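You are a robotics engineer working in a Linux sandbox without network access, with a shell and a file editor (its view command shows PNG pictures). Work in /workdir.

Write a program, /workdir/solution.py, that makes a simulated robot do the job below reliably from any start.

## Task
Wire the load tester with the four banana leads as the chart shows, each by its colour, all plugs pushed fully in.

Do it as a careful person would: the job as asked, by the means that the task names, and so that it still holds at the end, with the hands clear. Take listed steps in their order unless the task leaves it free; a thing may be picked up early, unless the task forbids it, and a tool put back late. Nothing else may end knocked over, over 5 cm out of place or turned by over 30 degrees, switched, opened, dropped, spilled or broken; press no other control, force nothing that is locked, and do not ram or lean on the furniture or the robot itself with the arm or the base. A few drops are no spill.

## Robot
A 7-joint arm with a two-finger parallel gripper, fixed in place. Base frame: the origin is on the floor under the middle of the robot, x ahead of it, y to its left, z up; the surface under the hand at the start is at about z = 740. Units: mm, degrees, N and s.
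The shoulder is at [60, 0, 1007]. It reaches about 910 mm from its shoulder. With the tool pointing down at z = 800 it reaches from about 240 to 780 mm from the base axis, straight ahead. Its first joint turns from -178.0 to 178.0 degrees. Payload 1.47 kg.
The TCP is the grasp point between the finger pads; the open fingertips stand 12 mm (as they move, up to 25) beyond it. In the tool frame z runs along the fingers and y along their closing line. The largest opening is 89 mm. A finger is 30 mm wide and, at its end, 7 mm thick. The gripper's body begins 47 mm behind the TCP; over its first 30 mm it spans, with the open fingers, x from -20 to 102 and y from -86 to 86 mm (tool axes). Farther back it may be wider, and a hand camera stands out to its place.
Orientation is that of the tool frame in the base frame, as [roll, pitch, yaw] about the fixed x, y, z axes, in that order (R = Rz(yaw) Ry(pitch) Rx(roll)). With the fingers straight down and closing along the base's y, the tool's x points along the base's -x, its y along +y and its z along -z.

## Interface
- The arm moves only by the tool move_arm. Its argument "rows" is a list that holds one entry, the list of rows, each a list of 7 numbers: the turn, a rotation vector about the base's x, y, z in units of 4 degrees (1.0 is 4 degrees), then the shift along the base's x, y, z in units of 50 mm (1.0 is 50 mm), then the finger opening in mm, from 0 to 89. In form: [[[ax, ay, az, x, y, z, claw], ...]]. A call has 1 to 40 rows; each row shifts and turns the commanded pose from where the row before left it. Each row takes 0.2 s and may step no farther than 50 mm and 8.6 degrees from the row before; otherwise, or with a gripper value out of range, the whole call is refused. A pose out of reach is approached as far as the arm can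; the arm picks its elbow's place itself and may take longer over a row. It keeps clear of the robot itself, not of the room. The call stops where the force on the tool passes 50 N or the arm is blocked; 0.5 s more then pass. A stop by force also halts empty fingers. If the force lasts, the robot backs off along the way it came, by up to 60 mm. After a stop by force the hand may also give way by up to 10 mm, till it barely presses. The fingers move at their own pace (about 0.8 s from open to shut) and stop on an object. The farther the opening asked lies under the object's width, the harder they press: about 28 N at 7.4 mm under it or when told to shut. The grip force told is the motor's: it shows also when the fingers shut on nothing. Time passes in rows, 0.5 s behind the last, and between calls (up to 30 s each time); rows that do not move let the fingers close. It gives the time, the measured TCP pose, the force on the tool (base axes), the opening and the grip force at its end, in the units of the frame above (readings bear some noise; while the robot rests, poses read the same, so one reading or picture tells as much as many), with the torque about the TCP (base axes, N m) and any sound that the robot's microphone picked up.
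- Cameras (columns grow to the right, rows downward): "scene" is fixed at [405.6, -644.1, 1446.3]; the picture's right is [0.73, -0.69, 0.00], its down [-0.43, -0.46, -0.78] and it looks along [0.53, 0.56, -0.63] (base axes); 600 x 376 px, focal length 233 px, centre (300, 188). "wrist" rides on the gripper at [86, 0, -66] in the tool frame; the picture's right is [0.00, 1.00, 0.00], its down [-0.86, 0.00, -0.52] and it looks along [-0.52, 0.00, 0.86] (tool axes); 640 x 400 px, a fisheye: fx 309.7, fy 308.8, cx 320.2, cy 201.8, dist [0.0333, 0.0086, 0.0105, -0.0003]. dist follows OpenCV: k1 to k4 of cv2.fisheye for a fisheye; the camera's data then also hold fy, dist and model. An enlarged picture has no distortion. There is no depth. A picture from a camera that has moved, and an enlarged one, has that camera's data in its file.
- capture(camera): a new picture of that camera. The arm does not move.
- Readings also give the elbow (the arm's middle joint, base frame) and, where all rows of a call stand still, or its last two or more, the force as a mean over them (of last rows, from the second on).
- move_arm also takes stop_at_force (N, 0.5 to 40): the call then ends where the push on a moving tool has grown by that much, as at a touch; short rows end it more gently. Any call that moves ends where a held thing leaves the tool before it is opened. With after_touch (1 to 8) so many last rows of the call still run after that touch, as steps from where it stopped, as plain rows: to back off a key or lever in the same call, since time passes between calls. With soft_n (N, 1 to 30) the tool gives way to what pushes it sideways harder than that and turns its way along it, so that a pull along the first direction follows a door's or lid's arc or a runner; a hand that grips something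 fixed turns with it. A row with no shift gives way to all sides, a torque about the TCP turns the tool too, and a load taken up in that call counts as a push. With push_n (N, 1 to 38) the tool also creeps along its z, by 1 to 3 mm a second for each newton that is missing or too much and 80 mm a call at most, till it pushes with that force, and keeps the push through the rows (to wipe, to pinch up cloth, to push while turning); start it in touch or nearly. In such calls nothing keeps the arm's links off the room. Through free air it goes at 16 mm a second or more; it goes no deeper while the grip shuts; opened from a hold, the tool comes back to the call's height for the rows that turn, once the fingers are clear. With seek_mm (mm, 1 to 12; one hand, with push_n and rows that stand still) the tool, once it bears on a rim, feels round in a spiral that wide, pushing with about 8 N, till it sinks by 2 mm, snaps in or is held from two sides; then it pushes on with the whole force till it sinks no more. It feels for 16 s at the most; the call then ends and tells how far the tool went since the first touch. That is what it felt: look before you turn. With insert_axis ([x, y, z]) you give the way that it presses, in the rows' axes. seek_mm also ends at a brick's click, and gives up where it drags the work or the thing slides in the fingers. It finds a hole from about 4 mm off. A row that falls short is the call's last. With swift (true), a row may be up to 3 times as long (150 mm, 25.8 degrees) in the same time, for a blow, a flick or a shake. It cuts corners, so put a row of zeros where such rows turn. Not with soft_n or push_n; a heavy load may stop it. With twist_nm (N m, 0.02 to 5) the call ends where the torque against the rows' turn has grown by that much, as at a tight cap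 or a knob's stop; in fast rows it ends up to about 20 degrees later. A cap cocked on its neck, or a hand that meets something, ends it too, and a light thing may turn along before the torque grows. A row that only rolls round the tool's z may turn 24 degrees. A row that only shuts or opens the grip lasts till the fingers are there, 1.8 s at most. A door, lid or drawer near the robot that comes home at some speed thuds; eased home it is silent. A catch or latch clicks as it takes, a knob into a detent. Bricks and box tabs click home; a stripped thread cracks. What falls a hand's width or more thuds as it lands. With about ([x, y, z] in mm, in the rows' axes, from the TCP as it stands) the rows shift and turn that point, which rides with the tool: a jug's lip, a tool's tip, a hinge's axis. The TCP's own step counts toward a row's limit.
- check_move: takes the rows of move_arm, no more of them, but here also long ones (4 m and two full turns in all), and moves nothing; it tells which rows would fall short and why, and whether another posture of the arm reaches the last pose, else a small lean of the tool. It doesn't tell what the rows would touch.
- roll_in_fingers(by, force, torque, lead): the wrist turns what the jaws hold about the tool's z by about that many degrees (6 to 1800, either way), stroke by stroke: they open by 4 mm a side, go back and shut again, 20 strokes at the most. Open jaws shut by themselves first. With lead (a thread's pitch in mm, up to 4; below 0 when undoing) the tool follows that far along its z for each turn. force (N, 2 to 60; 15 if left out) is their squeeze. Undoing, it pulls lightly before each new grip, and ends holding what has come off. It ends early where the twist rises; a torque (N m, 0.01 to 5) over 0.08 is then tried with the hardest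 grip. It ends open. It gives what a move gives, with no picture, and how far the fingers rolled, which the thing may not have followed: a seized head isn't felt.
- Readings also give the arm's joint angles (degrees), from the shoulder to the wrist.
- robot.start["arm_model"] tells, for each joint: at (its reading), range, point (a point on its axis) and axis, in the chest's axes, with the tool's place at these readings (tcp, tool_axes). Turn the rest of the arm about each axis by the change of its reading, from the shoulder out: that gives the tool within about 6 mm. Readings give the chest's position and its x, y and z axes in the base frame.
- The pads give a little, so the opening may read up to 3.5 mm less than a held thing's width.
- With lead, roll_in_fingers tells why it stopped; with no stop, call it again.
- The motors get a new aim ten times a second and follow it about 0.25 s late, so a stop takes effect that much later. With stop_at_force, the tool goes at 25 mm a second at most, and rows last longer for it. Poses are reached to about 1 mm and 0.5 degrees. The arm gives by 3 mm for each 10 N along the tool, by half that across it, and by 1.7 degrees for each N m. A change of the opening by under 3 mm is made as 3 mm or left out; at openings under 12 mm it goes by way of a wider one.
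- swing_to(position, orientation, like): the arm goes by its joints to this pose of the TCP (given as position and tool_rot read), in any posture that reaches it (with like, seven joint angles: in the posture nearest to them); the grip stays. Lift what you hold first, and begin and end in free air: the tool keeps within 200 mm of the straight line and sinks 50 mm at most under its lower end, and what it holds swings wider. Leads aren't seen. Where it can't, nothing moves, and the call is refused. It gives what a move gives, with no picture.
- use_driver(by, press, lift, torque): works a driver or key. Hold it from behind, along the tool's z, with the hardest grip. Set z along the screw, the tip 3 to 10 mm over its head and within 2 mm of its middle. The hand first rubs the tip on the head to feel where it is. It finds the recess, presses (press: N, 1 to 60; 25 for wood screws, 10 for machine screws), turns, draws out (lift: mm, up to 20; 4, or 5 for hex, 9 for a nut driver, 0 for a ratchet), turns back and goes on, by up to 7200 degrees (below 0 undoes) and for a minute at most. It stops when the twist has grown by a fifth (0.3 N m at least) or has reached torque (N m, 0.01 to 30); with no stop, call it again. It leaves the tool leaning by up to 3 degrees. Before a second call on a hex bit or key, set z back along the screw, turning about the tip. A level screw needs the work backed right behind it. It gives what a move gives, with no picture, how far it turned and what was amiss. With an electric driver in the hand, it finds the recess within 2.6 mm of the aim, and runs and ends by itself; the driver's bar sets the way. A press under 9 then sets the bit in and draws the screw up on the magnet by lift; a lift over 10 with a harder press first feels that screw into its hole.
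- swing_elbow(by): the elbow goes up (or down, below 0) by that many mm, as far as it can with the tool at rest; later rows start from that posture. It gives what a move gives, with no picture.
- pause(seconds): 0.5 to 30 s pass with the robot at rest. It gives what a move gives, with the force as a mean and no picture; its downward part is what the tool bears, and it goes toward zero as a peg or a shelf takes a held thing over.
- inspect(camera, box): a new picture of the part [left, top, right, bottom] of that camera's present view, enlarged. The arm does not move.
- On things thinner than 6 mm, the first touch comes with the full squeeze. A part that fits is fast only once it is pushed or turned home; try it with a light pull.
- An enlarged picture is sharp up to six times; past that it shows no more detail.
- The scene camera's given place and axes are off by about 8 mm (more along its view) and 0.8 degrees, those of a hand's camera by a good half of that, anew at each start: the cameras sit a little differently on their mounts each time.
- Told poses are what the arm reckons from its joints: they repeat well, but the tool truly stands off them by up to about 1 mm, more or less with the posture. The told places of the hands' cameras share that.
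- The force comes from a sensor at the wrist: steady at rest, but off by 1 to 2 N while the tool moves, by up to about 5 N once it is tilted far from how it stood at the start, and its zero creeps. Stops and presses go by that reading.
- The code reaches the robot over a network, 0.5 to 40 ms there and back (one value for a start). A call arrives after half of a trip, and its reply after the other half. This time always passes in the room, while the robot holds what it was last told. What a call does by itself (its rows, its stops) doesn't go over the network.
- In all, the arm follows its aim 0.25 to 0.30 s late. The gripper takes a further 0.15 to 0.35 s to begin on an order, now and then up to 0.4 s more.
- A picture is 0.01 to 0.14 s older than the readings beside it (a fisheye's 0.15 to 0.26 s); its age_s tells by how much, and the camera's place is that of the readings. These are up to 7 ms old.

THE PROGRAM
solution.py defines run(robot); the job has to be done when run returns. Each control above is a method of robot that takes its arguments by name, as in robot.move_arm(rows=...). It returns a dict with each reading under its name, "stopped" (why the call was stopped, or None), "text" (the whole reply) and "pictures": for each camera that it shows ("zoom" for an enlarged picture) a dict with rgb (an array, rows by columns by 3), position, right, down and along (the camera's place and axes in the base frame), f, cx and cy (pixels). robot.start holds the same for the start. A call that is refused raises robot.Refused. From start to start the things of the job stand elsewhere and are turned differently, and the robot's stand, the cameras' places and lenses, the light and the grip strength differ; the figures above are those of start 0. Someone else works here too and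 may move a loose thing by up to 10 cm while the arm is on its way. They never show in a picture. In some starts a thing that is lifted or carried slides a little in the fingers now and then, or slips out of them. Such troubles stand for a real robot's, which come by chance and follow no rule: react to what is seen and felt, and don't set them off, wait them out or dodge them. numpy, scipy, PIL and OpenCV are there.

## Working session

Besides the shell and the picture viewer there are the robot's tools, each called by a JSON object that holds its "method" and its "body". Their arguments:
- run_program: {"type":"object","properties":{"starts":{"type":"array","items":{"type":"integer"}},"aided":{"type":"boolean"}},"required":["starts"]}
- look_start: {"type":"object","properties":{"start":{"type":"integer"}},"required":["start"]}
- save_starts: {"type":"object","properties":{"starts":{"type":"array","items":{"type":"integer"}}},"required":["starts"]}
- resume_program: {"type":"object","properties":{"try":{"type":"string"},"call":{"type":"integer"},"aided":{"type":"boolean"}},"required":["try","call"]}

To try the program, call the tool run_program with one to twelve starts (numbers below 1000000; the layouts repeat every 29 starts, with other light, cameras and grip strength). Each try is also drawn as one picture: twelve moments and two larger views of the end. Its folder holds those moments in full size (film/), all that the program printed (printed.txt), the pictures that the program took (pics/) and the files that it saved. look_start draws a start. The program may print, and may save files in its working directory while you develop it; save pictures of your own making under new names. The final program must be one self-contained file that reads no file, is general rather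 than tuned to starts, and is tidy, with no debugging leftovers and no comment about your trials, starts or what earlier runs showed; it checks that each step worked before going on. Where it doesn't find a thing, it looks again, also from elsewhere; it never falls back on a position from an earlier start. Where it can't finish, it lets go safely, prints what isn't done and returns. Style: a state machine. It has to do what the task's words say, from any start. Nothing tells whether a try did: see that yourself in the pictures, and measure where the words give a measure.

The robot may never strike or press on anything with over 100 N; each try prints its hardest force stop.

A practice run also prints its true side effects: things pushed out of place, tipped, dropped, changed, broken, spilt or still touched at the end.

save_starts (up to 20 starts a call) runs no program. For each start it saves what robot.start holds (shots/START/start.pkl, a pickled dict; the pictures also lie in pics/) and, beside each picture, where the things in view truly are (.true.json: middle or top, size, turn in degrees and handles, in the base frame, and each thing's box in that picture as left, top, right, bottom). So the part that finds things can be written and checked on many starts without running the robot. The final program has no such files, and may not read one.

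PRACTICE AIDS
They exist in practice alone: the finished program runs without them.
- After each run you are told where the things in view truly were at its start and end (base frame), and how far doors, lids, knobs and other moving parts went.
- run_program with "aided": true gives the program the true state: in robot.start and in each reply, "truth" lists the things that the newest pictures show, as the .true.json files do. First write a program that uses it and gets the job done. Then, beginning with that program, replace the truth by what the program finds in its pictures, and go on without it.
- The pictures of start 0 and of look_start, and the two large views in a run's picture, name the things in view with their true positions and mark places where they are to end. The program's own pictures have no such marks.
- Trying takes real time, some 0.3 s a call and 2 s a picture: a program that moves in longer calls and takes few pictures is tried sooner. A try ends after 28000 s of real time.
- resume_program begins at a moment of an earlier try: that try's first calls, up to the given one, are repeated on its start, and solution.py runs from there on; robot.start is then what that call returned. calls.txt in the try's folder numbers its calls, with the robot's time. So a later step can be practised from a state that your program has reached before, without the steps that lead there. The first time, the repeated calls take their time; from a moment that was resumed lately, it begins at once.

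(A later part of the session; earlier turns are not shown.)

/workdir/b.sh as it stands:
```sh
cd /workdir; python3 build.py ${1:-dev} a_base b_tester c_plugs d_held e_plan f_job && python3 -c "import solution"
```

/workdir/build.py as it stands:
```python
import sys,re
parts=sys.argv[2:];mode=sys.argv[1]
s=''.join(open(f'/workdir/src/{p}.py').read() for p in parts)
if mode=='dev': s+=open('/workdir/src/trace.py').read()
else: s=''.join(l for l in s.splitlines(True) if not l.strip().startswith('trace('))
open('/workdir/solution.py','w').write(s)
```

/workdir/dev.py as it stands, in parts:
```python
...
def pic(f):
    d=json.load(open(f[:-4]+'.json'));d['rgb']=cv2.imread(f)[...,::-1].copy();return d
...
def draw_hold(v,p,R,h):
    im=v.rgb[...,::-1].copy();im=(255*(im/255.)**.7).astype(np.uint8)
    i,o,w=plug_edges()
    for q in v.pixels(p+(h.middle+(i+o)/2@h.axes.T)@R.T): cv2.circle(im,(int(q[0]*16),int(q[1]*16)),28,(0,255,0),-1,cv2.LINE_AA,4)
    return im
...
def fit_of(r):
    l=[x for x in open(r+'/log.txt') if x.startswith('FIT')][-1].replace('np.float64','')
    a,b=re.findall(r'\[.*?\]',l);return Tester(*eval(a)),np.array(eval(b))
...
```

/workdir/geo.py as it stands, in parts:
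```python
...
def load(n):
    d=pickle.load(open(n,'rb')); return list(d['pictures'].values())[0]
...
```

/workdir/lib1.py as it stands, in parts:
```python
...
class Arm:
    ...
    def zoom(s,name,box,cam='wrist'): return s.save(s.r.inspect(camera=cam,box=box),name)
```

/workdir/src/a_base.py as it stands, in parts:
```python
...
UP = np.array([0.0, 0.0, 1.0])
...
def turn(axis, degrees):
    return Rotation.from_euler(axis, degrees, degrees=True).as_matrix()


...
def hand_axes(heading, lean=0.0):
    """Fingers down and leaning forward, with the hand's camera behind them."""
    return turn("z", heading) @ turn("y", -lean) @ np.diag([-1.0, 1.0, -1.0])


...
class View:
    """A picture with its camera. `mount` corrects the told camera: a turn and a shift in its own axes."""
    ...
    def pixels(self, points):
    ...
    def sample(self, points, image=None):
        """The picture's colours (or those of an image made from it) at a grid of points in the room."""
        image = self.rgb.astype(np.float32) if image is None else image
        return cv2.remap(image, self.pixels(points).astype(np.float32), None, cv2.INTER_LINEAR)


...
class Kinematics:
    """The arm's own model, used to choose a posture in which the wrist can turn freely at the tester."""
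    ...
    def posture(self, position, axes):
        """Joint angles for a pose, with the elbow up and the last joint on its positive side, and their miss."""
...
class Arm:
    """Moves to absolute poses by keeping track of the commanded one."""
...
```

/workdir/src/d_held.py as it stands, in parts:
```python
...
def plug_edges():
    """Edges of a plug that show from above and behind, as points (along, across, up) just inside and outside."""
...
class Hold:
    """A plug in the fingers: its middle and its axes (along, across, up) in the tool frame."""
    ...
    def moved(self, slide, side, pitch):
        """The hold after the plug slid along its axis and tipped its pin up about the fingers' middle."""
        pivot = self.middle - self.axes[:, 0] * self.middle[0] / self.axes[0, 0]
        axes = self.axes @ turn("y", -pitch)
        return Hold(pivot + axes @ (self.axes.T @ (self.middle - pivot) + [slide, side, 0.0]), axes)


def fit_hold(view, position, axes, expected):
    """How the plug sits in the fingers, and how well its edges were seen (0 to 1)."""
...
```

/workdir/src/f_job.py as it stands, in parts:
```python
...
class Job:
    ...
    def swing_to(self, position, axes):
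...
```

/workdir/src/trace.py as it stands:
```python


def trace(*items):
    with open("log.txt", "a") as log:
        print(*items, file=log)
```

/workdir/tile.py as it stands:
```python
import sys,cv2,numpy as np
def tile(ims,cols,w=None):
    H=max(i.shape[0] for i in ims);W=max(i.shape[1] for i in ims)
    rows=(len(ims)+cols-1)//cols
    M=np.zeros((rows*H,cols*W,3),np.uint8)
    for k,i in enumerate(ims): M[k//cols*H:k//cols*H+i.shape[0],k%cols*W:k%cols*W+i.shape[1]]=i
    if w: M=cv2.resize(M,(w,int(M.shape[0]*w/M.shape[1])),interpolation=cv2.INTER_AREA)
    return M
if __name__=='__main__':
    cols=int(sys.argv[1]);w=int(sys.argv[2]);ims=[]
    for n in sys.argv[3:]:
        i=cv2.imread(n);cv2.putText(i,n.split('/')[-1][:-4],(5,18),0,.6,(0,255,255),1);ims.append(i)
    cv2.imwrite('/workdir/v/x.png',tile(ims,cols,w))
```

View /workdir/runs/014_start2/film.png

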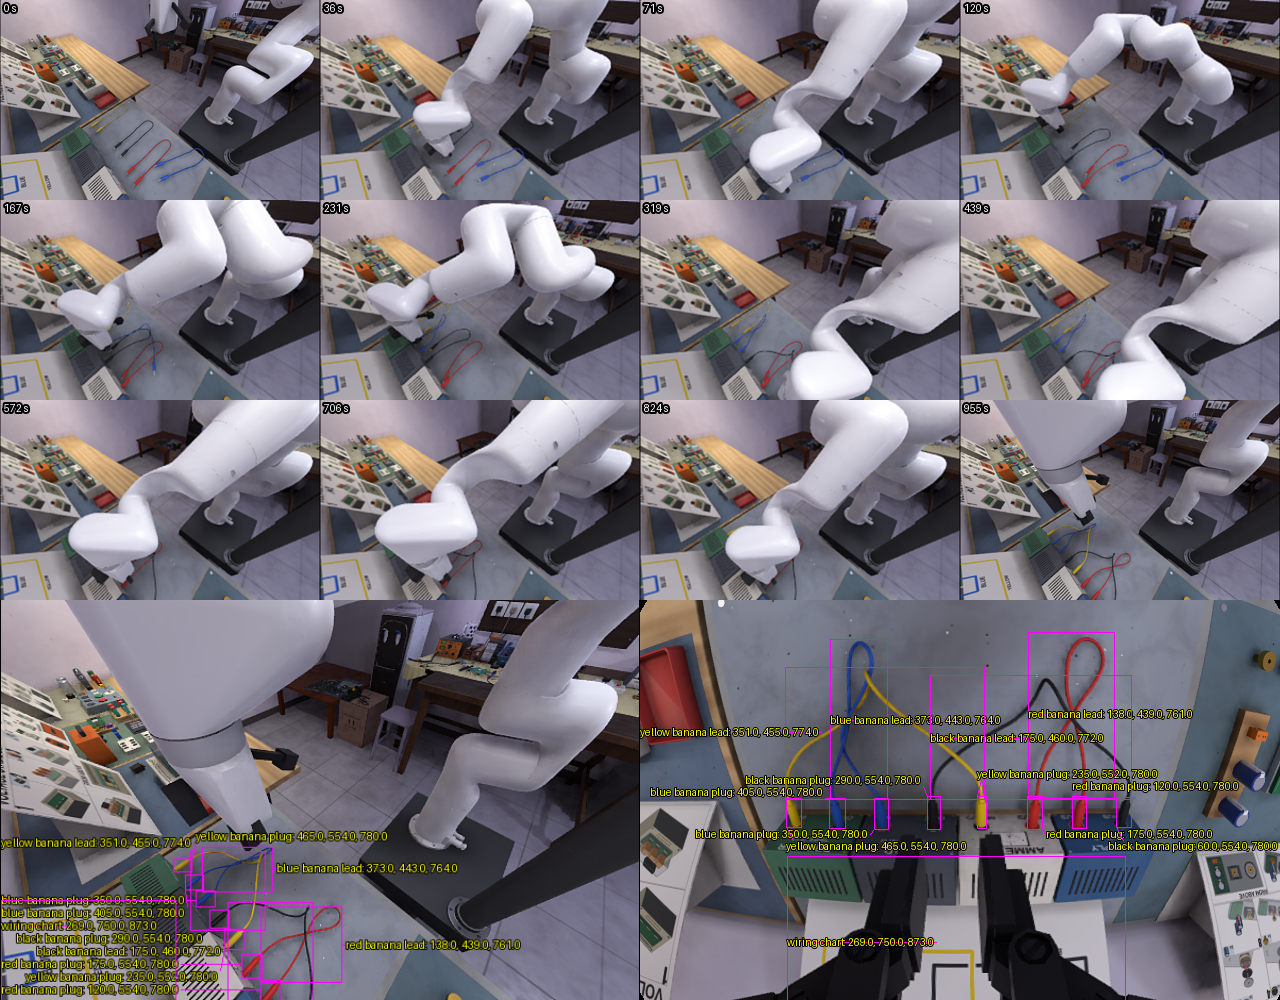

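```bash
cd /workdir && f=runs/014_start2/log.txt; awk '/== insert/{n++} {if(n==5||n==7||n==9) print}' $f | awk '/== insert/{p=1} /== release/{p=0} p' | cut -c1-200 | grep -v "^   move" ; echo; grep -n "force on the tool\|blocked\|passed" $f | cut -c1-220 | head -12
```

```text
== insert
  push [  5.2 202.5 780.6] [ 0.1  0.  -0.1]
  push [  6.6 203.2 780.8] [0.1 0.1 0.1]
  push [  7.3 202.4 780.2] [-3.8  0.1  0.4]
  push [  7.3 202.4 780.1] [-8.8  0.4  2.6]
  push [  7.4 202.4 780.2] [-12.6   0.2   2.8]
  push [  7.3 202.4 780.1] [-13.9   0.3   1. ]
  push [  7.4 202.3 780. ] [-17.2   0.5   2.1]
  push [  7.3 202.4 780.1] [-21.2  -0.2   2.4]
  push [  7.4 202.4 780.1] [-23.8   0.3   1.6]
  push [  7.4 202.4 780.1] [-28.6   0.5   3.1]
  push [  7.4 202.4 780.1] [-29.7   0.7   0.8]
  push [  7.8 202.3 779.9] [-33.4   0.2   2.3]
  push [  8.1 202.3 779.8] [-33.7   0.8   0.2]
  push [ 10.7 202.4 780. ] [-33.7   0.3  -0.4]
  push [ 12.6 202.4 780. ] [-33.3   0.4  -0.5]
  push [ 13.8 202.5 780.1] [-33.    0.3  -1.2]
  push [ 16.  202.3 780. ] [-33.1  -0.2  -1.2]
  push [ 17.5 202.5 780.3] [-33.1  -0.4  -1.2]
  push [ 19.5 202.3 780.6] [-33.6  -0.6   0.2]
  push [ 21.2 202.4 780.7] [-33.7  -0.1   0.1]
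  push [ 24.3 202.3 782.1] [-33.2  -0.2   0.4]
OUTCOME 0 short
== insert
  push [  4.9 202.6 779.1] [-0.1 -0.   0.1]
  push [  7.2 203.  779.8] [-0.1  0.1  0.1]
  push [  7.8 202.3 778.3] [-1.9  0.1 -0.8]
  push [ 10.  202.4 777.3] [-2.8 -0.4 -2.8]
  push [ 12.4 202.1 777.3] [-2.7 -0.5 -4.1]
  push [ 15.3 202.2 777.2] [-2.9 -0.6 -3.6]
  push [ 17.5 202.3 777.2] [-2.6 -0.3 -3.2]
  push [ 18.5 202.  777.1] [-5.5  0.3 -1.6]
  push [ 19.6 202.1 777.1] [-8.5  0.3  0.1]
  push [ 20.2 202.2 777.3] [-10.5   0.4   1.1]
  push [ 22.1 202.  776.9] [-9.8  0.3 -0.8]
  push [ 23.6 202.  777.1] [-10.9  -0.1  -0.6]
  push [ 24.1 202.1 777. ] [-15.   -0.1   1.3]
OUTCOME 0 home
== insert
  push [  5.   27.6 779.2] [-0.3 -1.  -0.5]
  push [  6.9  27.3 779.3] [-2.4 -0.2 -1.8]
  push [  8.   27.3 779.3] [-4.4 -0.  -0.6]
  push [ 10.   27.2 779. ] [-3.6 -0.7 -1.3]
  push [ 12.3  27.3 779. ] [-4.3  0.1 -0.3]
  push [ 13.3  27.3 779. ] [-7.2  0.9 -0.2]
  push [ 13.6  27.3 779. ] [-8.7  0.8 -0. ]
  push [ 14.5  27.3 779.4] [-11.6   0.8   1. ]
  push [ 15.   27.3 779. ] [-13.1   0.3   0.4]
  push [ 17.7  27.2 779.3] [-10.7  -0.2  -0.8]
  push [ 18.9  27.3 779.2] [-12.4   0.7  -1.3]
OUTCOME 3 home

55:   move [280.  484.5 759. ] err [-0.4  0.4  7. ] [-0.2 -0.   0.1] F [-0.1 -0.1  0.3] w 19.6 J [  3.1  30.4 151.3] stopped in row 9: the force on the tool changed by as much as was aske 
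117:   move [151.4 508.  759. ] err [ 0.4 -0.2  7. ] [-0.1  0.1  0.2] F [ 0.  -0.1  0.5] w 19.6 J [ -2.   28.3 169.8] stopped in row 9: the force on the tool changed by as much as was aske 
175:   move [475.6 508.9 759. ] err [0.4 0.1 7.4] [ 0.1 -0.3 -0.4] F [-0.3 -0.2  0.2] w 20.0 J [ -4.8  46.9 129.7] stopped in row 9: the force on the tool changed by as much as was aske 
177:   move [476.  509.  746.4] err [ 0.1  0.  19.9] [0. 0. 0.] F [-0.5 -0.3  0.3] w 20.0 J [ -4.9  47.  129.7] stopped in row 3: the force on the tool changed by as much as was aske 
195:   move [442.5 484.7 764.2] err [-0.4  0.8  3.2] [0.2 0.1 0.4] F [-0.1 -0.2  0. ] w 12.0 J [ -5.5  41.1 133. ] stopped in row 8: the force on the tool changed by as much as was aske 
212:   move [ 78.6 432.7 760.1] err [-0.1 -1.5  6.3] [ 0.   0.1 -0.1] F [-0.4 -0.8  0.7] w 26.8 J [-52.2  26.  165.2] stopped in row 8: the force on the tool changed by as much as was aske 
214:   move [ 78.5 431.2 746.4] err [ 0.1  0.6 20.2] [0. 0. 0.] F [-0.3 -0.6  0.3] w 26.8 J [-52.1  26.  165.2] stopped in row 2: the force on the tool changed by as much as was aske 
282:   move [143.2 430.  759.2] err [0.9 0.4 7.4] [ 0.2 -0.2 -0.1] F [-0.1  0.   0.2] w 20.0 J [-40.8  30.2  92.9] stopped in row 8: the force on the tool changed by as much as was aske 
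284:   move [144.1 430.4 746.6] err [ 0.2  0.  20. ] [0. 0. 0.] F [-0.1 -0.4  0. ] w 20.0 J [-40.8  30.3  92.9] stopped in row 2: the force on the tool changed by as much as was aske 
347:   move [342.6 501.5 760. ] err [-2.5  0.7 16.3] [-0.2  0.3  0.4] F [-3.5 -0.9  0.3] w 19.2 J [-44.3  46.4 117.8] stopped in row 4: the force on the tool changed by as much as was aske 
349:   move [340.1 502.2 756.3] err [ 2.   0.2 11.8] [ 0.4 -0.4 -0.1] F [-2.4 -1.7  1.8] w 19.6 J [-43.3  45.  117.1] stopped in row 8: the force on the tool changed by as much as was aske 
359:   move [252.5 484.4 764.2] err [-0.7 -0.5  3.3] [-0.3  0.5  0. ] F [ 0.  -0.3  0.1] w 12.0 J [-45.1  38.9 126.9] stopped in row 8: the force on the tool changed by as much as was aske 
```

```bash
cd /workdir && for s in 4 7; do echo "--- $s"; grep "^FIT\|^grasp\|^stand\|^hold\|^OUT\|^FAIL\|^SWEEP\|^SET\|^seat\|^plug\|^ELBOW" runs/014_start$s/log.txt | cut -c1-150 | tr '\n' '|' | sed 's/|plug/\nplug/g; s/|seat/\nseat/g; s/|FIT/\nFIT/g; s/hold slide.side.pitch//g; s/reverse False//g' ; echo; done
```

```text
--- 4
FIT [566.024, -164.025, 0.226, 737.841] [0.5, -0.519, 0.089, -0.053, 3.294, -0.426] 0.03
FIT [565.019, -163.716, 0.057, 739.516] [0.583, -0.52, 0.192, -0.03, 4.333, -2.235] 0.09
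FIT [564.974, -161.057, 0.058, 739.443] [0.599, -0.517, 0.187, 2.607, 4.333, -2.246] 0.1
FIT [564.83, -161.214, 0.132, 739.381] [0.591, -0.555, 0.144, 2.766, 4.127, -2.321] 0.1
plug black [ -59.7 -104.9] 7.5 0.94|grasp angle 7.5  lean 5.0 opening 20 hits 0|stand 0.21| [-1.14  0.13 -0.01] 0.75|OUTCOME 4 home
plug red [-95.7  59.8] -20.4 1.0|grasp angle -20.4  lean 5.0 opening 20 hits 0|stand 0.11| [-0.02  0.58  0.08] 0.8|OUTCOME 1 home|ELBOW [-65.7  -5.   43.4 114.2  -0.5  78.6 157.2] [ 445.  -161.7  999.4]
plug yellow [ -79.4 -226.4] -8.3 1.0|grasp angle -8.3  lean 5.0 opening 20 hits 0|stand 0.11| [-1.2   0.49  0.3 ] 0.78|OUTCOME 7 home
plug red [-116.6    8.4] -42.6 1.0|grasp angle -30.6  lean 5.0 opening 27 hits 1469|SWEEP [2. 3.]|stand 1.91|stand 1.91| [-2.86  0.48 -0.56] 0.61|OUTCOME 2 home|ELBOW [-99.3 -14.1  72.5 114.    8.6  79.5 149. ] [ 444.5 -161.3  999.7]
plug yellow [ -51.8 -166.6] -10.2 1.0|grasp angle -10.2  lean 5.0 opening 20 hits 0|stand 0.51| [-0.2   0.29  0.01] 0.72|OUTCOME 3 home
plug blue [-66.7 227.7] 38.6 1.0|grasp angle 38.6  lean 5.0 opening 20 hits 0|stand 0.31| [-1.33  0.98  0.2 ] 0.76|OUTCOME 5 home
plug blue [-61.5 184.9] 57.7 0.97|grasp angle 57.7  lean 5.0 opening 20 hits 0|stand 0.21| [0.81 0.25 2.72] 0.81|OUTCOME 6 home
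plug black [-45.  -53.7] -34.2 0.94|grasp angle -26.2  lean 5.0 opening 25 hits 1026|SWEEP [0. 0.]|stand 13.61|stand 0.61| [3.26 0.61 0.07] 0.82|OUTCOME 0 home
seat 0 black body 0.77 side -0.75 gap 0.25 step 0.89
seat 1 red body 1.0 side -0.25 gap 0.75 step 0.92
seat 2 red body 1.0 side 0.25 gap 0.75 step 0.94
seat 3 yellow body 1.0 side 0.5 gap 0.5 step 0.93
seat 4 black body 0.75 side 0.0 gap 0.5 step 0.74
seat 5 blue body 1.0 side -0.75 gap 0.0 step 0.86
seat 6 blue body 1.0 side 0.5 gap 0.5 step 0.95
seat 7 yellow body 1.0 side 1.25 gap 0.5 step 0.94|
--- 7
FIT [621.654, 323.214, 45.093, 737.529] [0.079, 0.191, -0.157, -0.11, 2.015, -2.359] 0.05
FIT [618.897, 320.425, 44.963, 739.132] [0.252, 0.161, -0.081, -0.136, 1.538, -6.406] 0.09
FIT [620.133, 320.475, 45.003, 739.689] [0.244, 0.153, -0.106, -0.862, 2.555, -6.288] 0.1
FIT [620.187, 320.336, 45.02, 739.654] [0.227, 0.137, -0.117, -0.85, 2.351, -6.292] 0.1
plug black [-59.6 -94.1] -5.6 0.95|grasp angle -5.6  lean 5.0 opening 20 hits 0|stand 0.24| [-1.83  0.4  -0.37] 0.76|OUTCOME 4 home
plug yellow [-145.8 -207.7] -20.8 1.0|grasp angle -20.8  lean 5.0 opening 20 hits 0|stand 0.14| [0.55 0.64 0.46] 0.8|OUTCOME 7 home
plug blue [-119.3  147.4] 13.3 1.0|grasp angle 13.3  lean 5.0 opening 20 hits 0|stand 0.14| [-0.54  0.61  0.33] 0.79|OUTCOME 5 home
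plug red [-77.2  82.9] 0.4 1.0|grasp angle 0.4  lean 5.0 opening 20 hits 0|stand 0.04| [-1.04  0.49 -0.08] 0.79|OUTCOME 1 home
plug red [-59.3  21.3] -8.7 1.0|grasp angle -8.7  lean 5.0 opening 20 hits 0|stand 0.24| [-0.55  0.64 -0.17] 0.68|OUTCOME 2 home
plug yellow [ -92. -121.] 26.3 1.0|grasp angle 26.3  lean 5.0 opening 20 hits 0|stand 0.04| [-1.04  0.43  0.12] 0.74|OUTCOME 3 home
plug blue [-130.2  201.2] 78.1 1.0|grasp angle 78.1  lean 5.0 opening 20 hits 0|stand 0.14| [ 2.74  0.63 -6.61] 0.84| [-0.54  0.03 -0.03] 0.89|OUTCOME 6 home
plug black [-39.7 -40.9] -25.9 0.84|FAILED black not there
plug black [-42.3 -40.4] -25.4 0.8|grasp angle 2.6  lean 5.0 opening 36 hits 1938|SWEEP [-1. 24.]|stand -0.56| [6.73 2.46 5.87] 0.63| [ 3.93 -1.67 -1.76] 0.64|OUTCOME 0 home
seat 0 black body 0.75 side 1.5 gap 12.25 step 0.42
seat 1 red body 1.0 side 1.75 gap 0.0 step 0.94
seat 0 black body 0.91 side 0.75 gap 1.25 step 0.6
seat 0 black body 0.71 side 1.0 gap 0.75 step 0.64
seat 1 red body 1.0 side 1.25 gap 0.5 step 0.93
seat 2 red body 0.63 side -1.25 gap 1.0 step 0.61
seat 3 yellow body 1.0 side -1.0 gap 0.0 step 0.92
seat 4 black body 0.8 side 1.75 gap -0.25 step 0.81
seat 5 blue body 1.0 side 1.0 gap -0.75 step 0.9
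seat 6 blue body 1.0 side 1.25 gap -0.25 step 0.94
seat 7 yellow body 1.0 side 1.5 gap -0.25 step 0.95|
```

```bash
cd /workdir && cat dev.py | head -70; ls runs/014_start2/pics | grep -c png; ls runs/014_start2/pics | grep png | head -70 | tr '\n' ' '; sed -n 1,5p runs/014_start2/calls.txt | cut -c1-200
```

```text
from solution import *
import json,glob,time,pickle
from tile import tile
def pic(f):
    d=json.load(open(f[:-4]+'.json'));d['rgb']=cv2.imread(f)[...,::-1].copy();return d
COL=dict(red=(0,0,255),yellow=(0,220,255),blue=(255,80,0),black=(255,255,255))
def draw(m,plugs,k=1):
    im=np.clip(m.rgb[...,::-1],0,255).astype(np.uint8).copy();mk=np.zeros(im.shape,np.float32)
    for c in COLOURS: mk+=m.leads[c][...,None]*COL[c]
    mk=np.clip(mk,0,255).astype(np.uint8)
    for p in plugs:
        q=np.array([p.point(a,b) for a,b in [(-20,6),(11,6),(11,0),(28,0),(11,0),(11,-6),(-20,-6)]]);q=((q-m.low)/m.cell)[:,::-1]
        for i in(im,mk): cv2.polylines(i,[(q*16).astype(np.int32)],True,(0,255,0),1,cv2.LINE_AA,4)
    return im[::-1,::-1].copy(),mk[::-1,::-1].copy()
def draw_hold(v,p,R,h):
    im=v.rgb[...,::-1].copy();im=(255*(im/255.)**.7).astype(np.uint8)
    i,o,w=plug_edges()
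    for q in v.pixels(p+(h.middle+(i+o)/2@h.axes.T)@R.T): cv2.circle(im,(int(q[0]*16),int(q[1]*16)),28,(0,255,0),-1,cv2.LINE_AA,4)
    return im
import re
def fit_of(r):
    l=[x for x in open(r+'/log.txt') if x.startswith('FIT')][-1].replace('np.float64','')
    a,b=re.findall(r'\[.*?\]',l);return Tester(*eval(a)),np.array(eval(b))
def overviews(r):
    t,m=fit_of(r);out=[]
    for f in sorted(glob.glob(r+'/pics/*wrist.png')):
        d=json.load(open(f[:-4]+'.json'))
        if d['along'][2]<-.92 and d['position'][2]>1000: out.append(f)
    return out
98
000_scene.png 000_wrist.png 004_wrist.png 006_zoom.png 009_wrist.png 011_wrist.png 014_wrist.png 016_wrist.png 019_wrist.png 021_zoom.png 033_zoom.png 060_wrist.png 062_zoom.png 078_zoom.png 104_wrist.png 107_zoom.png 119_zoom.png 130_wrist.png 132_zoom.png 149_zoom.png 177_wrist.png 179_zoom.png 198_zoom.png 221_wrist.png 224_zoom.png 247_wrist.png 249_zoom.png 264_zoom.png 266_zoom.png 300_zoom.png 303_wrist.png 305_zoom.png 319_zoom.png 321_zoom.png 354_zoom.png 357_wrist.png 359_zoom.png 372_zoom.png 374_zoom.png 401_wrist.png 403_zoom.png 418_wrist.png 420_zoom.png 434_wrist.png 437_zoom.png 451_zoom.png 478_wrist.png 480_zoom.png 493_zoom.png 495_zoom.png 504_wrist.png 506_zoom.png 517_wrist.png 519_zoom.png 533_zoom.png 536_zoom.png 556_wrist.png 558_zoom.png 569_wrist.png 571_zoom.png 583_wrist.png 585_zoom.png 595_wrist.png 598_zoom.png 608_wrist.png 610_zoom.png 622_wrist.png 624_zoom.png 635_wrist.png 637_zoom.png 1 7.9 s swing_to
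2 10.7 s move_arm
3 10.7 s capture
4 12.8 s move_arm
5 12.8 s inspect
```

```bash
cd /workdir && p=runs/014_start2/pics; python3 - <<'E'
import cv2,numpy as np
from tile import tile
p='runs/014_start2/pics/'
ims=[(255*(cv2.imread(p+n+'_zoom.png')/255.)**.6).astype(np.uint8) for n in '033 119 264 266 319 321 372 374 493'.split()]
ims=[cv2.resize(i,(420,420),interpolation=cv2.INTER_AREA) for i in ims]
cv2.imwrite('v/x.png',np.vstack([np.hstack(ims[k:k+3]) for k in (0,3,6)]))
E
```

```text
(no output)
```

View /workdir/v/x.png

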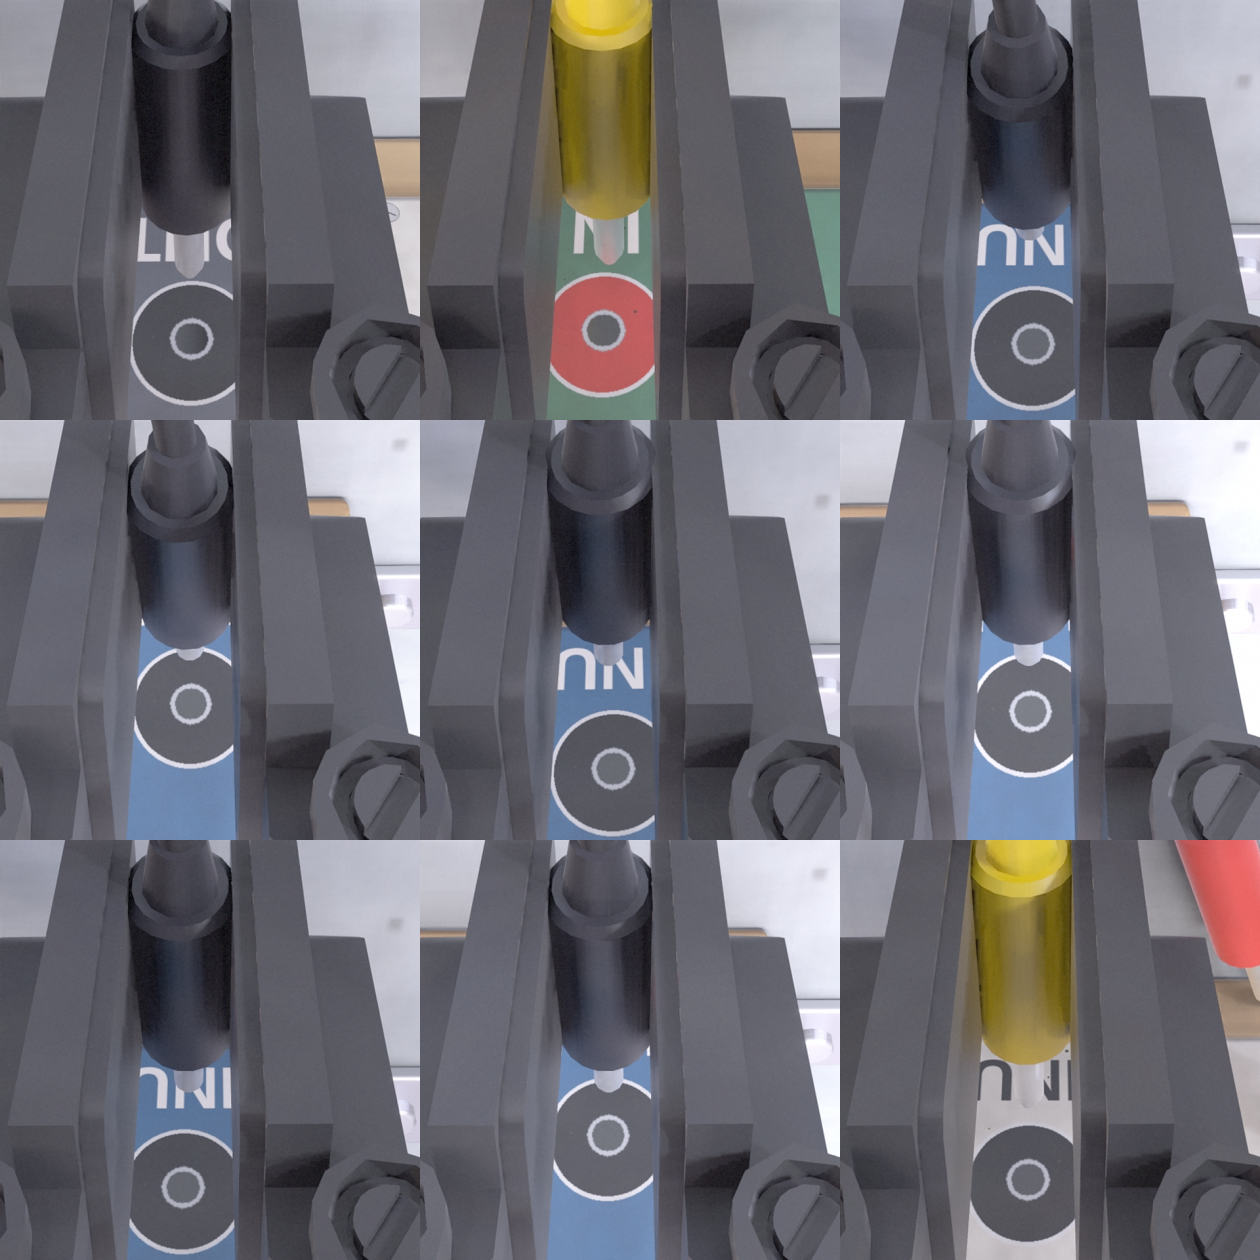

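```bash
cd /workdir && cat > src/x_shape.py <<'E'


def run(robot):
    arm = Arm(robot)
    kin = Kinematics(robot.start)
    cam = View(robot.start["pictures"]["scene"], on_hand=False)
    position = np.array([480.0, -330.0, 1130.0])
    ray = position - 50 * UP * -1 - cam.place
    ray /= np.linalg.norm(ray)
    for name, openings in (("front", (0, 20, 36)), ("side", (20,))):
        heading = np.degrees(np.arctan2(-ray[1], -ray[0]))
        axes = hand_axes(heading, np.degrees(np.arcsin(-ray[2])))
        if name == "side":
            axes = axes @ turn("z", -90)
        joints, miss = kin.posture(position, axes)
        robot.swing_to(position=position.tolist(), orientation=Rotation.from_matrix(axes).as_euler("xyz", degrees=True).tolist())
        for opening in openings:
            reply = robot.move_arm(rows=[[[0.0] * 6 + [opening]] * 8])
            x, y = cam.pixels(np.array(reply["position"]) - 50 * axes[:, 2])
            print(name, opening, reply["position"], reply["tool_rot"], reply["grip_width"])
            robot.inspect(camera="scene", box=[max(0, int(x - 70)), max(0, int(y - 70)), int(x + 70), int(y + 70)])
E
python3 build.py dev a_base x_shape && echo ok
```

```text
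ok
```

{"method": "run_program", "body": {"starts": [0], "aided": true}}

```text
start 0: the program ran to its end; ended at 18 s after 10 calls; force stops 0; side effects: none; picture: runs/015_start0/film.png
truly, at the start (base frame, mm): blue banana lead middle [279.0, 287.0, 743.0]; blue banana plug middle [321.0, 405.0, 746.0], turned 148.0 degrees; blue banana plug middle [365.0, 377.0, 746.0], turned 148.0 degrees; red banana lead middle [370.0, 250.0, 743.0]; red banana plug middle [448.0, 348.0, 746.0], turned 130.0 degrees; red banana plug middle [481.0, 308.0, 746.0], turned 130.0 degrees; black banana lead middle [460.0, 151.0, 743.0]; black banana plug middle [516.0, 263.0, 746.0], turned 142.0 degrees; black banana plug middle [556.0, 231.0, 746.0], turned 142.0 degrees; yellow banana lead middle [547.0, 76.0, 743.0]; yellow banana plug middle [612.0, 183.0, 746.0], turned 137.0 degrees; yellow banana plug middle [650.0, 147.0, 746.0], turned 137.0 degrees; brass thumb nut middle [115.0, 433.0, 752.0], turned 135.0 degrees; orange terminal plug middle [170.0, 516.0, 759.0], turned 135.0 degrees; blue capacitor middle [211.0, 557.0, 772.0], turned 135.0 degrees; brass thumb nut middle [73.0, 476.0, 752.0], turned 135.0 degrees
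truly, at the end (base frame, mm): blue banana lead middle [279.0, 287.0, 743.0]; blue banana plug middle [321.0, 405.0, 746.0], turned 148.0 degrees; blue banana plug middle [365.0, 377.0, 746.0], turned 148.0 degrees; red banana lead middle [370.0, 250.0, 743.0]; red banana plug middle [448.0, 348.0, 746.0], turned 130.0 degrees; red banana plug middle [481.0, 308.0, 746.0], turned 130.0 degrees; black banana lead middle [460.0, 151.0, 743.0]; black banana plug middle [516.0, 263.0, 746.0], turned 142.0 degrees; black banana plug middle [556.0, 231.0, 746.0], turned 142.0 degrees; yellow banana lead middle [547.0, 76.0, 743.0]; yellow banana plug middle [612.0, 183.0, 746.0], turned 137.0 degrees; yellow banana plug middle [650.0, 147.0, 746.0], turned 137.0 degrees
front 0 [480.2, -329.9, 1130.1] [179.9, 39.5, 76.6] 0.0
front 20 [480.2, -329.9, 1130.1] [179.9, 39.5, 76.6] 20.1
front 36 [480.2, -329.9, 1130.1] [179.9, 39.5, 76.6] 36.0
side 20 [480.0, -330.1, 1129.8] [-140.4, -0.1, 166.6] 20.1
```

```bash
cd /workdir && sh b.sh && python3 - <<'E'
from dev import *
fs=sorted(glob.glob('runs/015_start0/pics/*zoom.png'))
out=[]
for f,rot,k in zip(fs,[[179.9,39.5,76.6]]*3+[[-140.4,-.1,166.6]],[1,1,1,0]):
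    v=View(pic(f),on_hand=False);R=turn('xyz',rot);p=np.array([480.2,-329.9,1130.1])
    a,z=np.meshgrid(np.arange(-120,120,.5),np.arange(-170,50,.5))
    im=v.sample(p+a[...,None]*R[:,k]+z[...,None]*R[:,2])[...,::-1]
    im=np.ascontiguousarray((255*(im/255)**.6).astype(np.uint8))
    for t in range(-120,121,20): 
        cv2.line(im,(240+2*t,0),(240+2*t,440),(0,255,0) if t else (0,0,255),1)
    for t in range(-160,50,20): 
        cv2.line(im,(0,340+2*t),(480,340+2*t),(0,255,0) if t else (0,0,255),1)
    out.append(im)
cv2.imwrite('v/x.png',np.vstack([np.hstack(out[:2]),np.hstack(out[2:])]))
E
```

```text
(no output)
```

View /workdir/v/x.png

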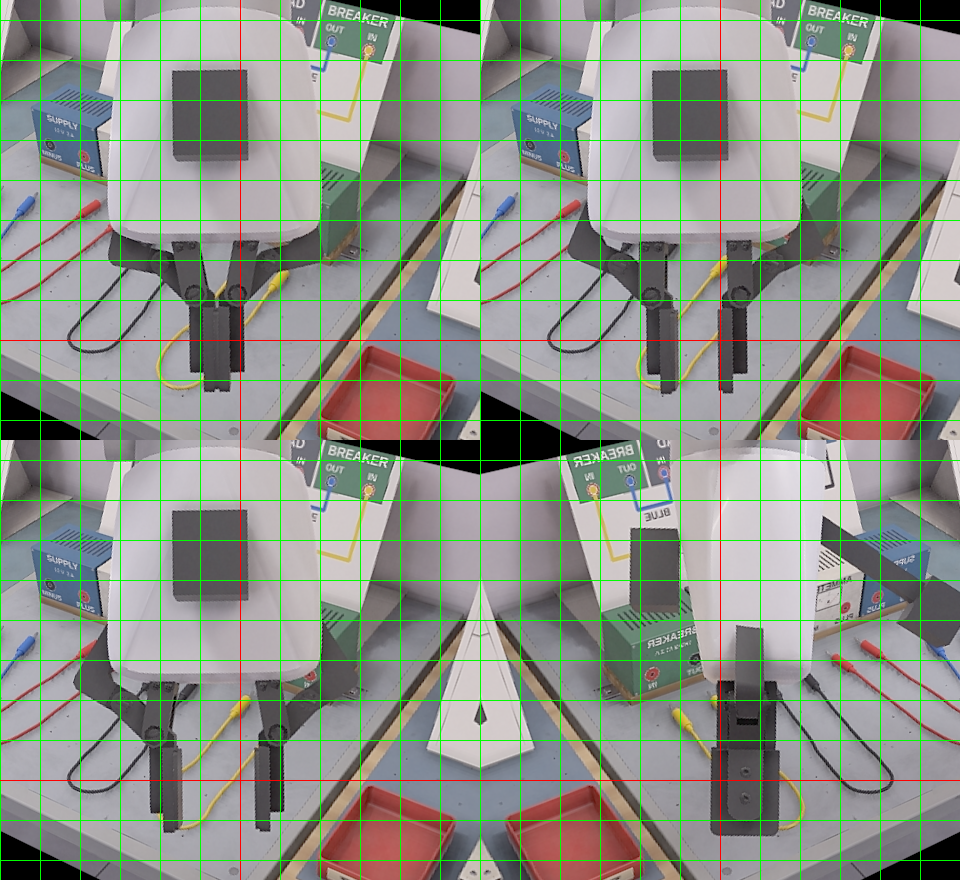

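```bash
cd /workdir && cat t6.py; cat runs/014_start7/pics/*_zoom.json | head -c 600; echo; awk '/== press_home/{p=1} /== check_seat/{p=0} p' runs/014_start7/log.txt | grep -v "^   move" | cut -c1-150
```

```text
from dev import *
import solution;solution.trace=print
ims=[]
for n in range(8):
    d=pickle.load(open(f'runs/011_start0/p{n}.pkl','rb'));P=d['pictures']['zoom'];a=d['arm']
    v=View(P,np.array([-0.11,0.12,-0.07,2.15,-4.5,-1.42]))
    p=np.array(a['position']);R=turn('xyz',a['tool_rot'])
    A=hand_axes(0,6).T
    t0=time.time();h,c=fit_hold(v,p,R,Hold(A@[9,0,0]+[0,0,21.7],A));print(time.time()-t0)
    t=Tester(548.4,321.3,45);tip=t.local(p+R@h.tip());s=[1,2,7,3,6,5,0,4][n]
    S,r=find_socket(v,t,t.socket(s),4,5.0);print(tip.round(1),t.local(S).round(1),round(r,2))
    ims.append(draw_hold(v,p,R,h)[:,180:430])
cv2.imwrite('v/x.png',tile(ims,8))
{"position": [476.3, 176.8, 1046.1], "right": [-0.7057, 0.7085, 0.0041], "down": [0.3103, 0.3039, 0.9008], "along": [0.6369, 0.6369, -0.4343], "f": 442.4, "cx": 320.2, "cy": 358.3, "age_s": 0.192}{"position": [582.2, 162.5, 928.8], "right": [-0.6349, 0.7726, -0.0011], "down": [0.6586, 0.5419, 0.5221], "along": [0.4039, 0.3308, -0.8529], "f": 642.9, "cx": 320.4, "cy": 456.6, "age_s": 0.184}{"position": [534.0, 196.0, 858.9], "right": [-0.7091, 0.7051, -0.002], "down": [0.5669, 0.5717, 0.5931], "along": [0.4193, 0.4195, -0.8051], "f": 1458.7, "cx": 320.8, "cy": -181.4, "age_s": 0.193}{"position"
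== press_home
PRESS width 2.7
  push [  4.6 202.8 779.1] [-0.1 -0.1  0. ]
  push [  5.3 202.8 778.6] [-3.1 -0.1 -0. ]
  push [  6.1 202.3 777.9] [-6.4  0.1  0.6]
  push [  6.6 202.3 778.2] [-8.6 -0.2  0.5]
  push [  7.4 202.4 777.9] [-11.5  -0.2   0.8]
  push [  7.9 202.1 777.5] [-13.5  -0.4   1.5]
  push [  8.5 202.4 778. ] [-16.1  -0.2   1.4]
  push [  9.1 202.  777.9] [-17.7  -0.4   1.2]
  push [  9.6 202.  777.6] [-19.4  -0.3   1.1]
  push [ 10.1 201.9 777.7] [-21.3  -0.4   1.1]
  push [ 10.7 201.1 778. ] [-23.1  -0.3   0.7]
  push [ 11.1 201.2 777.2] [-26.8  -0.5   1.1]
  push [ 11.2 201.  777.3] [-29.4  -0.2   1.4]
  push [ 11.4 200.6 777.3] [-32.8  -1.1   1.6]
  push [ 11.4 200.8 777.3] [-35.1  -0.6   1.3]
PRESS outcome short
```

```bash
cd /workdir && cat >> dev.py <<'E'
def tool_pose(start,P):
    s=pickle.load(open(f'shots/{start%29}/start.pkl','rb')) if isinstance(start,int) else start
    W=s['pictures']['wrist'];C0=np.array([W['right'],W['down'],W['along']]).T;R0=turn('xyz',s['tool_rot'])
    C=np.array([P['right'],P['down'],P['along']]).T
    R=Rotation.from_matrix(C@C0.T@R0).as_matrix()
    return np.array(P['position'])-R@R0.T@(np.array(W['position'])-s['position']),R
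def zooms(r,lo,hi):
    return [f for f in sorted(glob.glob(r+'/pics/*zoom.png')) if lo<json.load(open(f[:-4]+'.json'))['f']<hi]
E
cat > t7.py <<'E'
from dev import *
import sys,solution
solution.trace=lambda *a:None
inner,outer,weights=plug_edges()
def fit4(view,position,axes,expected):
    image = cv2.GaussianBlur(np.sqrt(view.rgb.astype(np.float32)), (0, 0), 1.5)
    eye=axes.T@(view.place-position)
    def mk(c):
        h=expected.moved(*c[:3]);ray=h.middle-eye;ray/=np.linalg.norm(ray)
        return Hold(h.middle+c[3]*ray,h.axes)
    def clarity(changes):
        holds=[mk(c) for c in changes]
        middles = position + np.array([hold.middle for hold in holds]) @ axes.T
        frames = np.array([hold.axes.T for hold in holds]) @ axes.T
        i,o = (view.sample(middles[:, None] + points @ frames, image) for points in (inner, outer))
        return np.tanh(np.linalg.norm(i-o, axis=2) / 2.5) @ weights
    out=[]
    for d in (-10,-8,-6,-4,-2,0,2,4,6):
        grid=np.array(list(itertools.product(np.arange(-8,8.1,1),np.arange(-1.5,1.6,.5),np.arange(-22,10,1.5),[d])))
        s=grid[clarity(grid).argmax()]
        f=minimize(lambda c:-clarity([np.r_[c,d]])[0],s[:3],method='Nelder-Mead',options={"initial_simplex": np.vstack([s[:3], s[:3] + np.diag([0.5, 0.3, 1.0])]),"xatol": 0.03, "fatol": 1e-4})
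        out.append((-f.fun,d,f.x))
    return out
for r in sys.argv[1:]:
    st=int(r.split('start')[1]);t,m=fit_of(r)
    for f in zooms(r,1300,1900):
        P=pic(f);p,R=tool_pose(st,P)
        if P['cy']>0: continue
        A=hand_axes(0,5).T
        o=fit4(View(P,m),p,R,Hold(A@[9,0,0]+[0,0,21.9],A))
        b=max(o,key=lambda x:x[0])
        print(f[-12:-9],' '.join('%.2f'%x[0] for x in o),'| best',b[1],b[2].round(1),'| d0',o[5][2].round(1))
E
python3 t7.py runs/014_start2 runs/014_start7
```

```text
033 0.61 0.67 0.72 0.72 0.75 0.76 0.75 0.73 0.73 | best 0 [-0.9  0.7  0. ] | d0 [-0.9  0.7  0. ]
078 0.64 0.55 0.54 0.59 0.60 0.63 0.64 0.63 0.58 | best -10 [  8.7   0.6 -15.9] | d0 [-1.1  0.5 -0. ]
119 0.63 0.65 0.66 0.67 0.68 0.68 0.68 0.68 0.65 | best 2 [-3.9  0.7  0.4] | d0 [-4.   0.7 -0.2]
149 0.72 0.72 0.74 0.73 0.75 0.71 0.77 0.76 0.76 | best 2 [0.2 0.8 1. ] | d0 [-1.  1.  2.]
198 0.62 0.62 0.66 0.67 0.70 0.70 0.74 0.73 0.75 | best 6 [-2.1  0.8  1.6] | d0 [-2.1  0.7 -0. ]
264 0.74 0.76 0.76 0.77 0.80 0.81 0.79 0.78 0.77 | best 0 [ 2.6  0.2 -9.1] | d0 [ 2.6  0.2 -9.1]
266 0.82 0.81 0.75 0.77 0.79 0.72 0.72 0.70 0.68 | best -10 [  4.6   0.3 -13.8] | d0 [  3.7   0.5 -11.3]
319 0.71 0.76 0.78 0.79 0.77 0.73 0.75 0.73 0.68 | best -4 [ 0.5  0.4 -8.9] | d0 [ 1.   0.5 -8.5]
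321 0.77 0.81 0.82 0.82 0.79 0.78 0.78 0.77 0.72 | best -4 [ 0.5  0.4 -8.9] | d0 [ 1.   0.4 -8.4]
372 0.75 0.77 0.78 0.79 0.75 0.75 0.70 0.73 0.72 | best -4 [ 1.9  0.5 -8.7] | d0 [ 2.1  0.5 -8.4]
374 0.80 0.82 0.82 0.82 0.79 0.79 0.79 0.77 0.77 | best -8 [ 1.9  0.4 -9.5] | d0 [ 2.1  0.4 -8.3]
451 0.68 0.67 0.64 0.68 0.72 0.74 0.76 0.77 0.78 | best 6 [-2.   0.8  2. ] | d0 [-1.7  0.7 -0.1]
493 0.65 0.65 0.64 0.60 0.56 0.55 0.57 0.57 0.60 | best -8 [  8.3   0.3 -17.5] | d0 [  7.    0.2 -16.1]
495 0.65 0.65 0.63 0.58 0.59 0.61 0.61 0.61 0.64 | best -10 [  8.4   0.5 -17.8] | d0 [-3.8  0.9  3.7]
533 0.62 0.67 0.68 0.70 0.71 0.69 0.67 0.65 0.63 | best -2 [-0.8  0.6 -4.1] | d0 [-0.7  0.  -3. ]
536 0.68 0.72 0.72 0.74 0.75 0.74 0.72 0.70 0.67 | best -2 [-0.9  0.5 -4.2] | d0 [-1.   0.5 -3.5]
777 0.78 0.77 0.74 0.80 0.83 0.83 0.83 0.80 0.77 | best 0 [ 0.7  0.5 -1.8] | d0 [ 0.7  0.5 -1.8]
822 0.58 0.57 0.58 0.60 0.61 0.62 0.61 0.61 0.64 | best 6 [-1.   0.5  6.7] | d0 [-0.   0.5  0.4]
037 0.61 0.67 0.68 0.73 0.75 0.76 0.76 0.74 0.69 | best 2 [-1.4  0.6  0.7] | d0 [-1.3  0.7 -0.1]
083 0.72 0.72 0.70 0.78 0.81 0.81 0.81 0.79 0.77 | best 0 [1.4 0.6 0.1] | d0 [1.4 0.6 0.1]
130 0.72 0.74 0.75 0.77 0.78 0.79 0.78 0.75 0.69 | best 0 [-0.5  0.6  1. ] | d0 [-0.5  0.6  1. ]
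169 0.75 0.76 0.76 0.78 0.80 0.80 0.80 0.79 0.75 | best 0 [-0.1  0.5  0.2] | d0 [-0.1  0.5  0.2]
208 0.61 0.58 0.61 0.66 0.69 0.70 0.70 0.68 0.65 | best 0 [0.9 0.5 0.3] | d0 [0.9 0.5 0.3]
250 0.68 0.69 0.64 0.71 0.73 0.74 0.73 0.63 0.66 | best 0 [-0.4  0.4  0.3] | d0 [-0.4  0.4  0.3]
287 0.91 0.92 0.92 0.91 0.87 0.82 0.77 0.78 0.74 | best -6 [ 4.5  0.7 -7.4] | d0 [ 4.7  0.7 -6.6]
290 0.92 0.93 0.94 0.93 0.91 0.83 0.81 0.78 0.75 | best -6 [ 4.6  0.5 -7.9] | d0 [ 4.7  0.6 -6.7]
340 0.61 0.59 0.56 0.57 0.57 0.56 0.56 0.56 0.60 | best -10 [7.3 1.4 0.5] | d0 [6.9 1.5 3.4]
342 0.58 0.58 0.58 0.60 0.57 0.58 0.59 0.59 0.62 | best 6 [8.1 0.5 9. ] | d0 [6.2 1.5 3.3]
```

```bash
cd /workdir && cat > t8.py <<'E'
from dev import *
import sys,solution
solution.trace=print
ims=[]
for a in sys.argv[1:]:
    r,n=a.split(':');r='runs/'+r
    st=int(r.split('start')[1]);t,m=fit_of(r)
    for k in n.split(','):
        P=pic(f'{r}/pics/{k}_zoom.png');p,R=tool_pose(st,P);v=View(P,m)
        A=hand_axes(0,5).T
        h,c=fit_hold(v,p,R,Hold(A@[9,0,0]+[0,0,21.9],A))[:2]
        im=draw_hold(v,p,R,h);H,W=im.shape[:2]
        ims.append(cv2.resize(im[:,int(W*.25):int(W*.7)],None,fx=560/H,fy=560/H))
cv2.imwrite('v/x.png',tile(ims,5))
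E
python3 t8.py 014_start2:078,119,493,822,198 014_start7:208,287,340,342,083
```

```text
hold slide/side/pitch [-1.07  0.47 -0.01] 0.63
hold slide/side/pitch [-3.97  0.68 -0.09] 0.68
hold slide/side/pitch [-2.87  0.58 -0.13] 0.57
hold slide/side/pitch [0.04 0.71 0.22] 0.62
hold slide/side/pitch [-2.1   0.75 -0.02] 0.7
hold slide/side/pitch [0.92 0.55 0.29] 0.7
hold slide/side/pitch [ 3.56  0.66 -5.46] 0.8
hold slide/side/pitch [10.09  0.81  3.33] 0.66
hold slide/side/pitch [10.    0.67  4.04] 0.64
hold slide/side/pitch [1.44 0.55 0.05] 0.81
```

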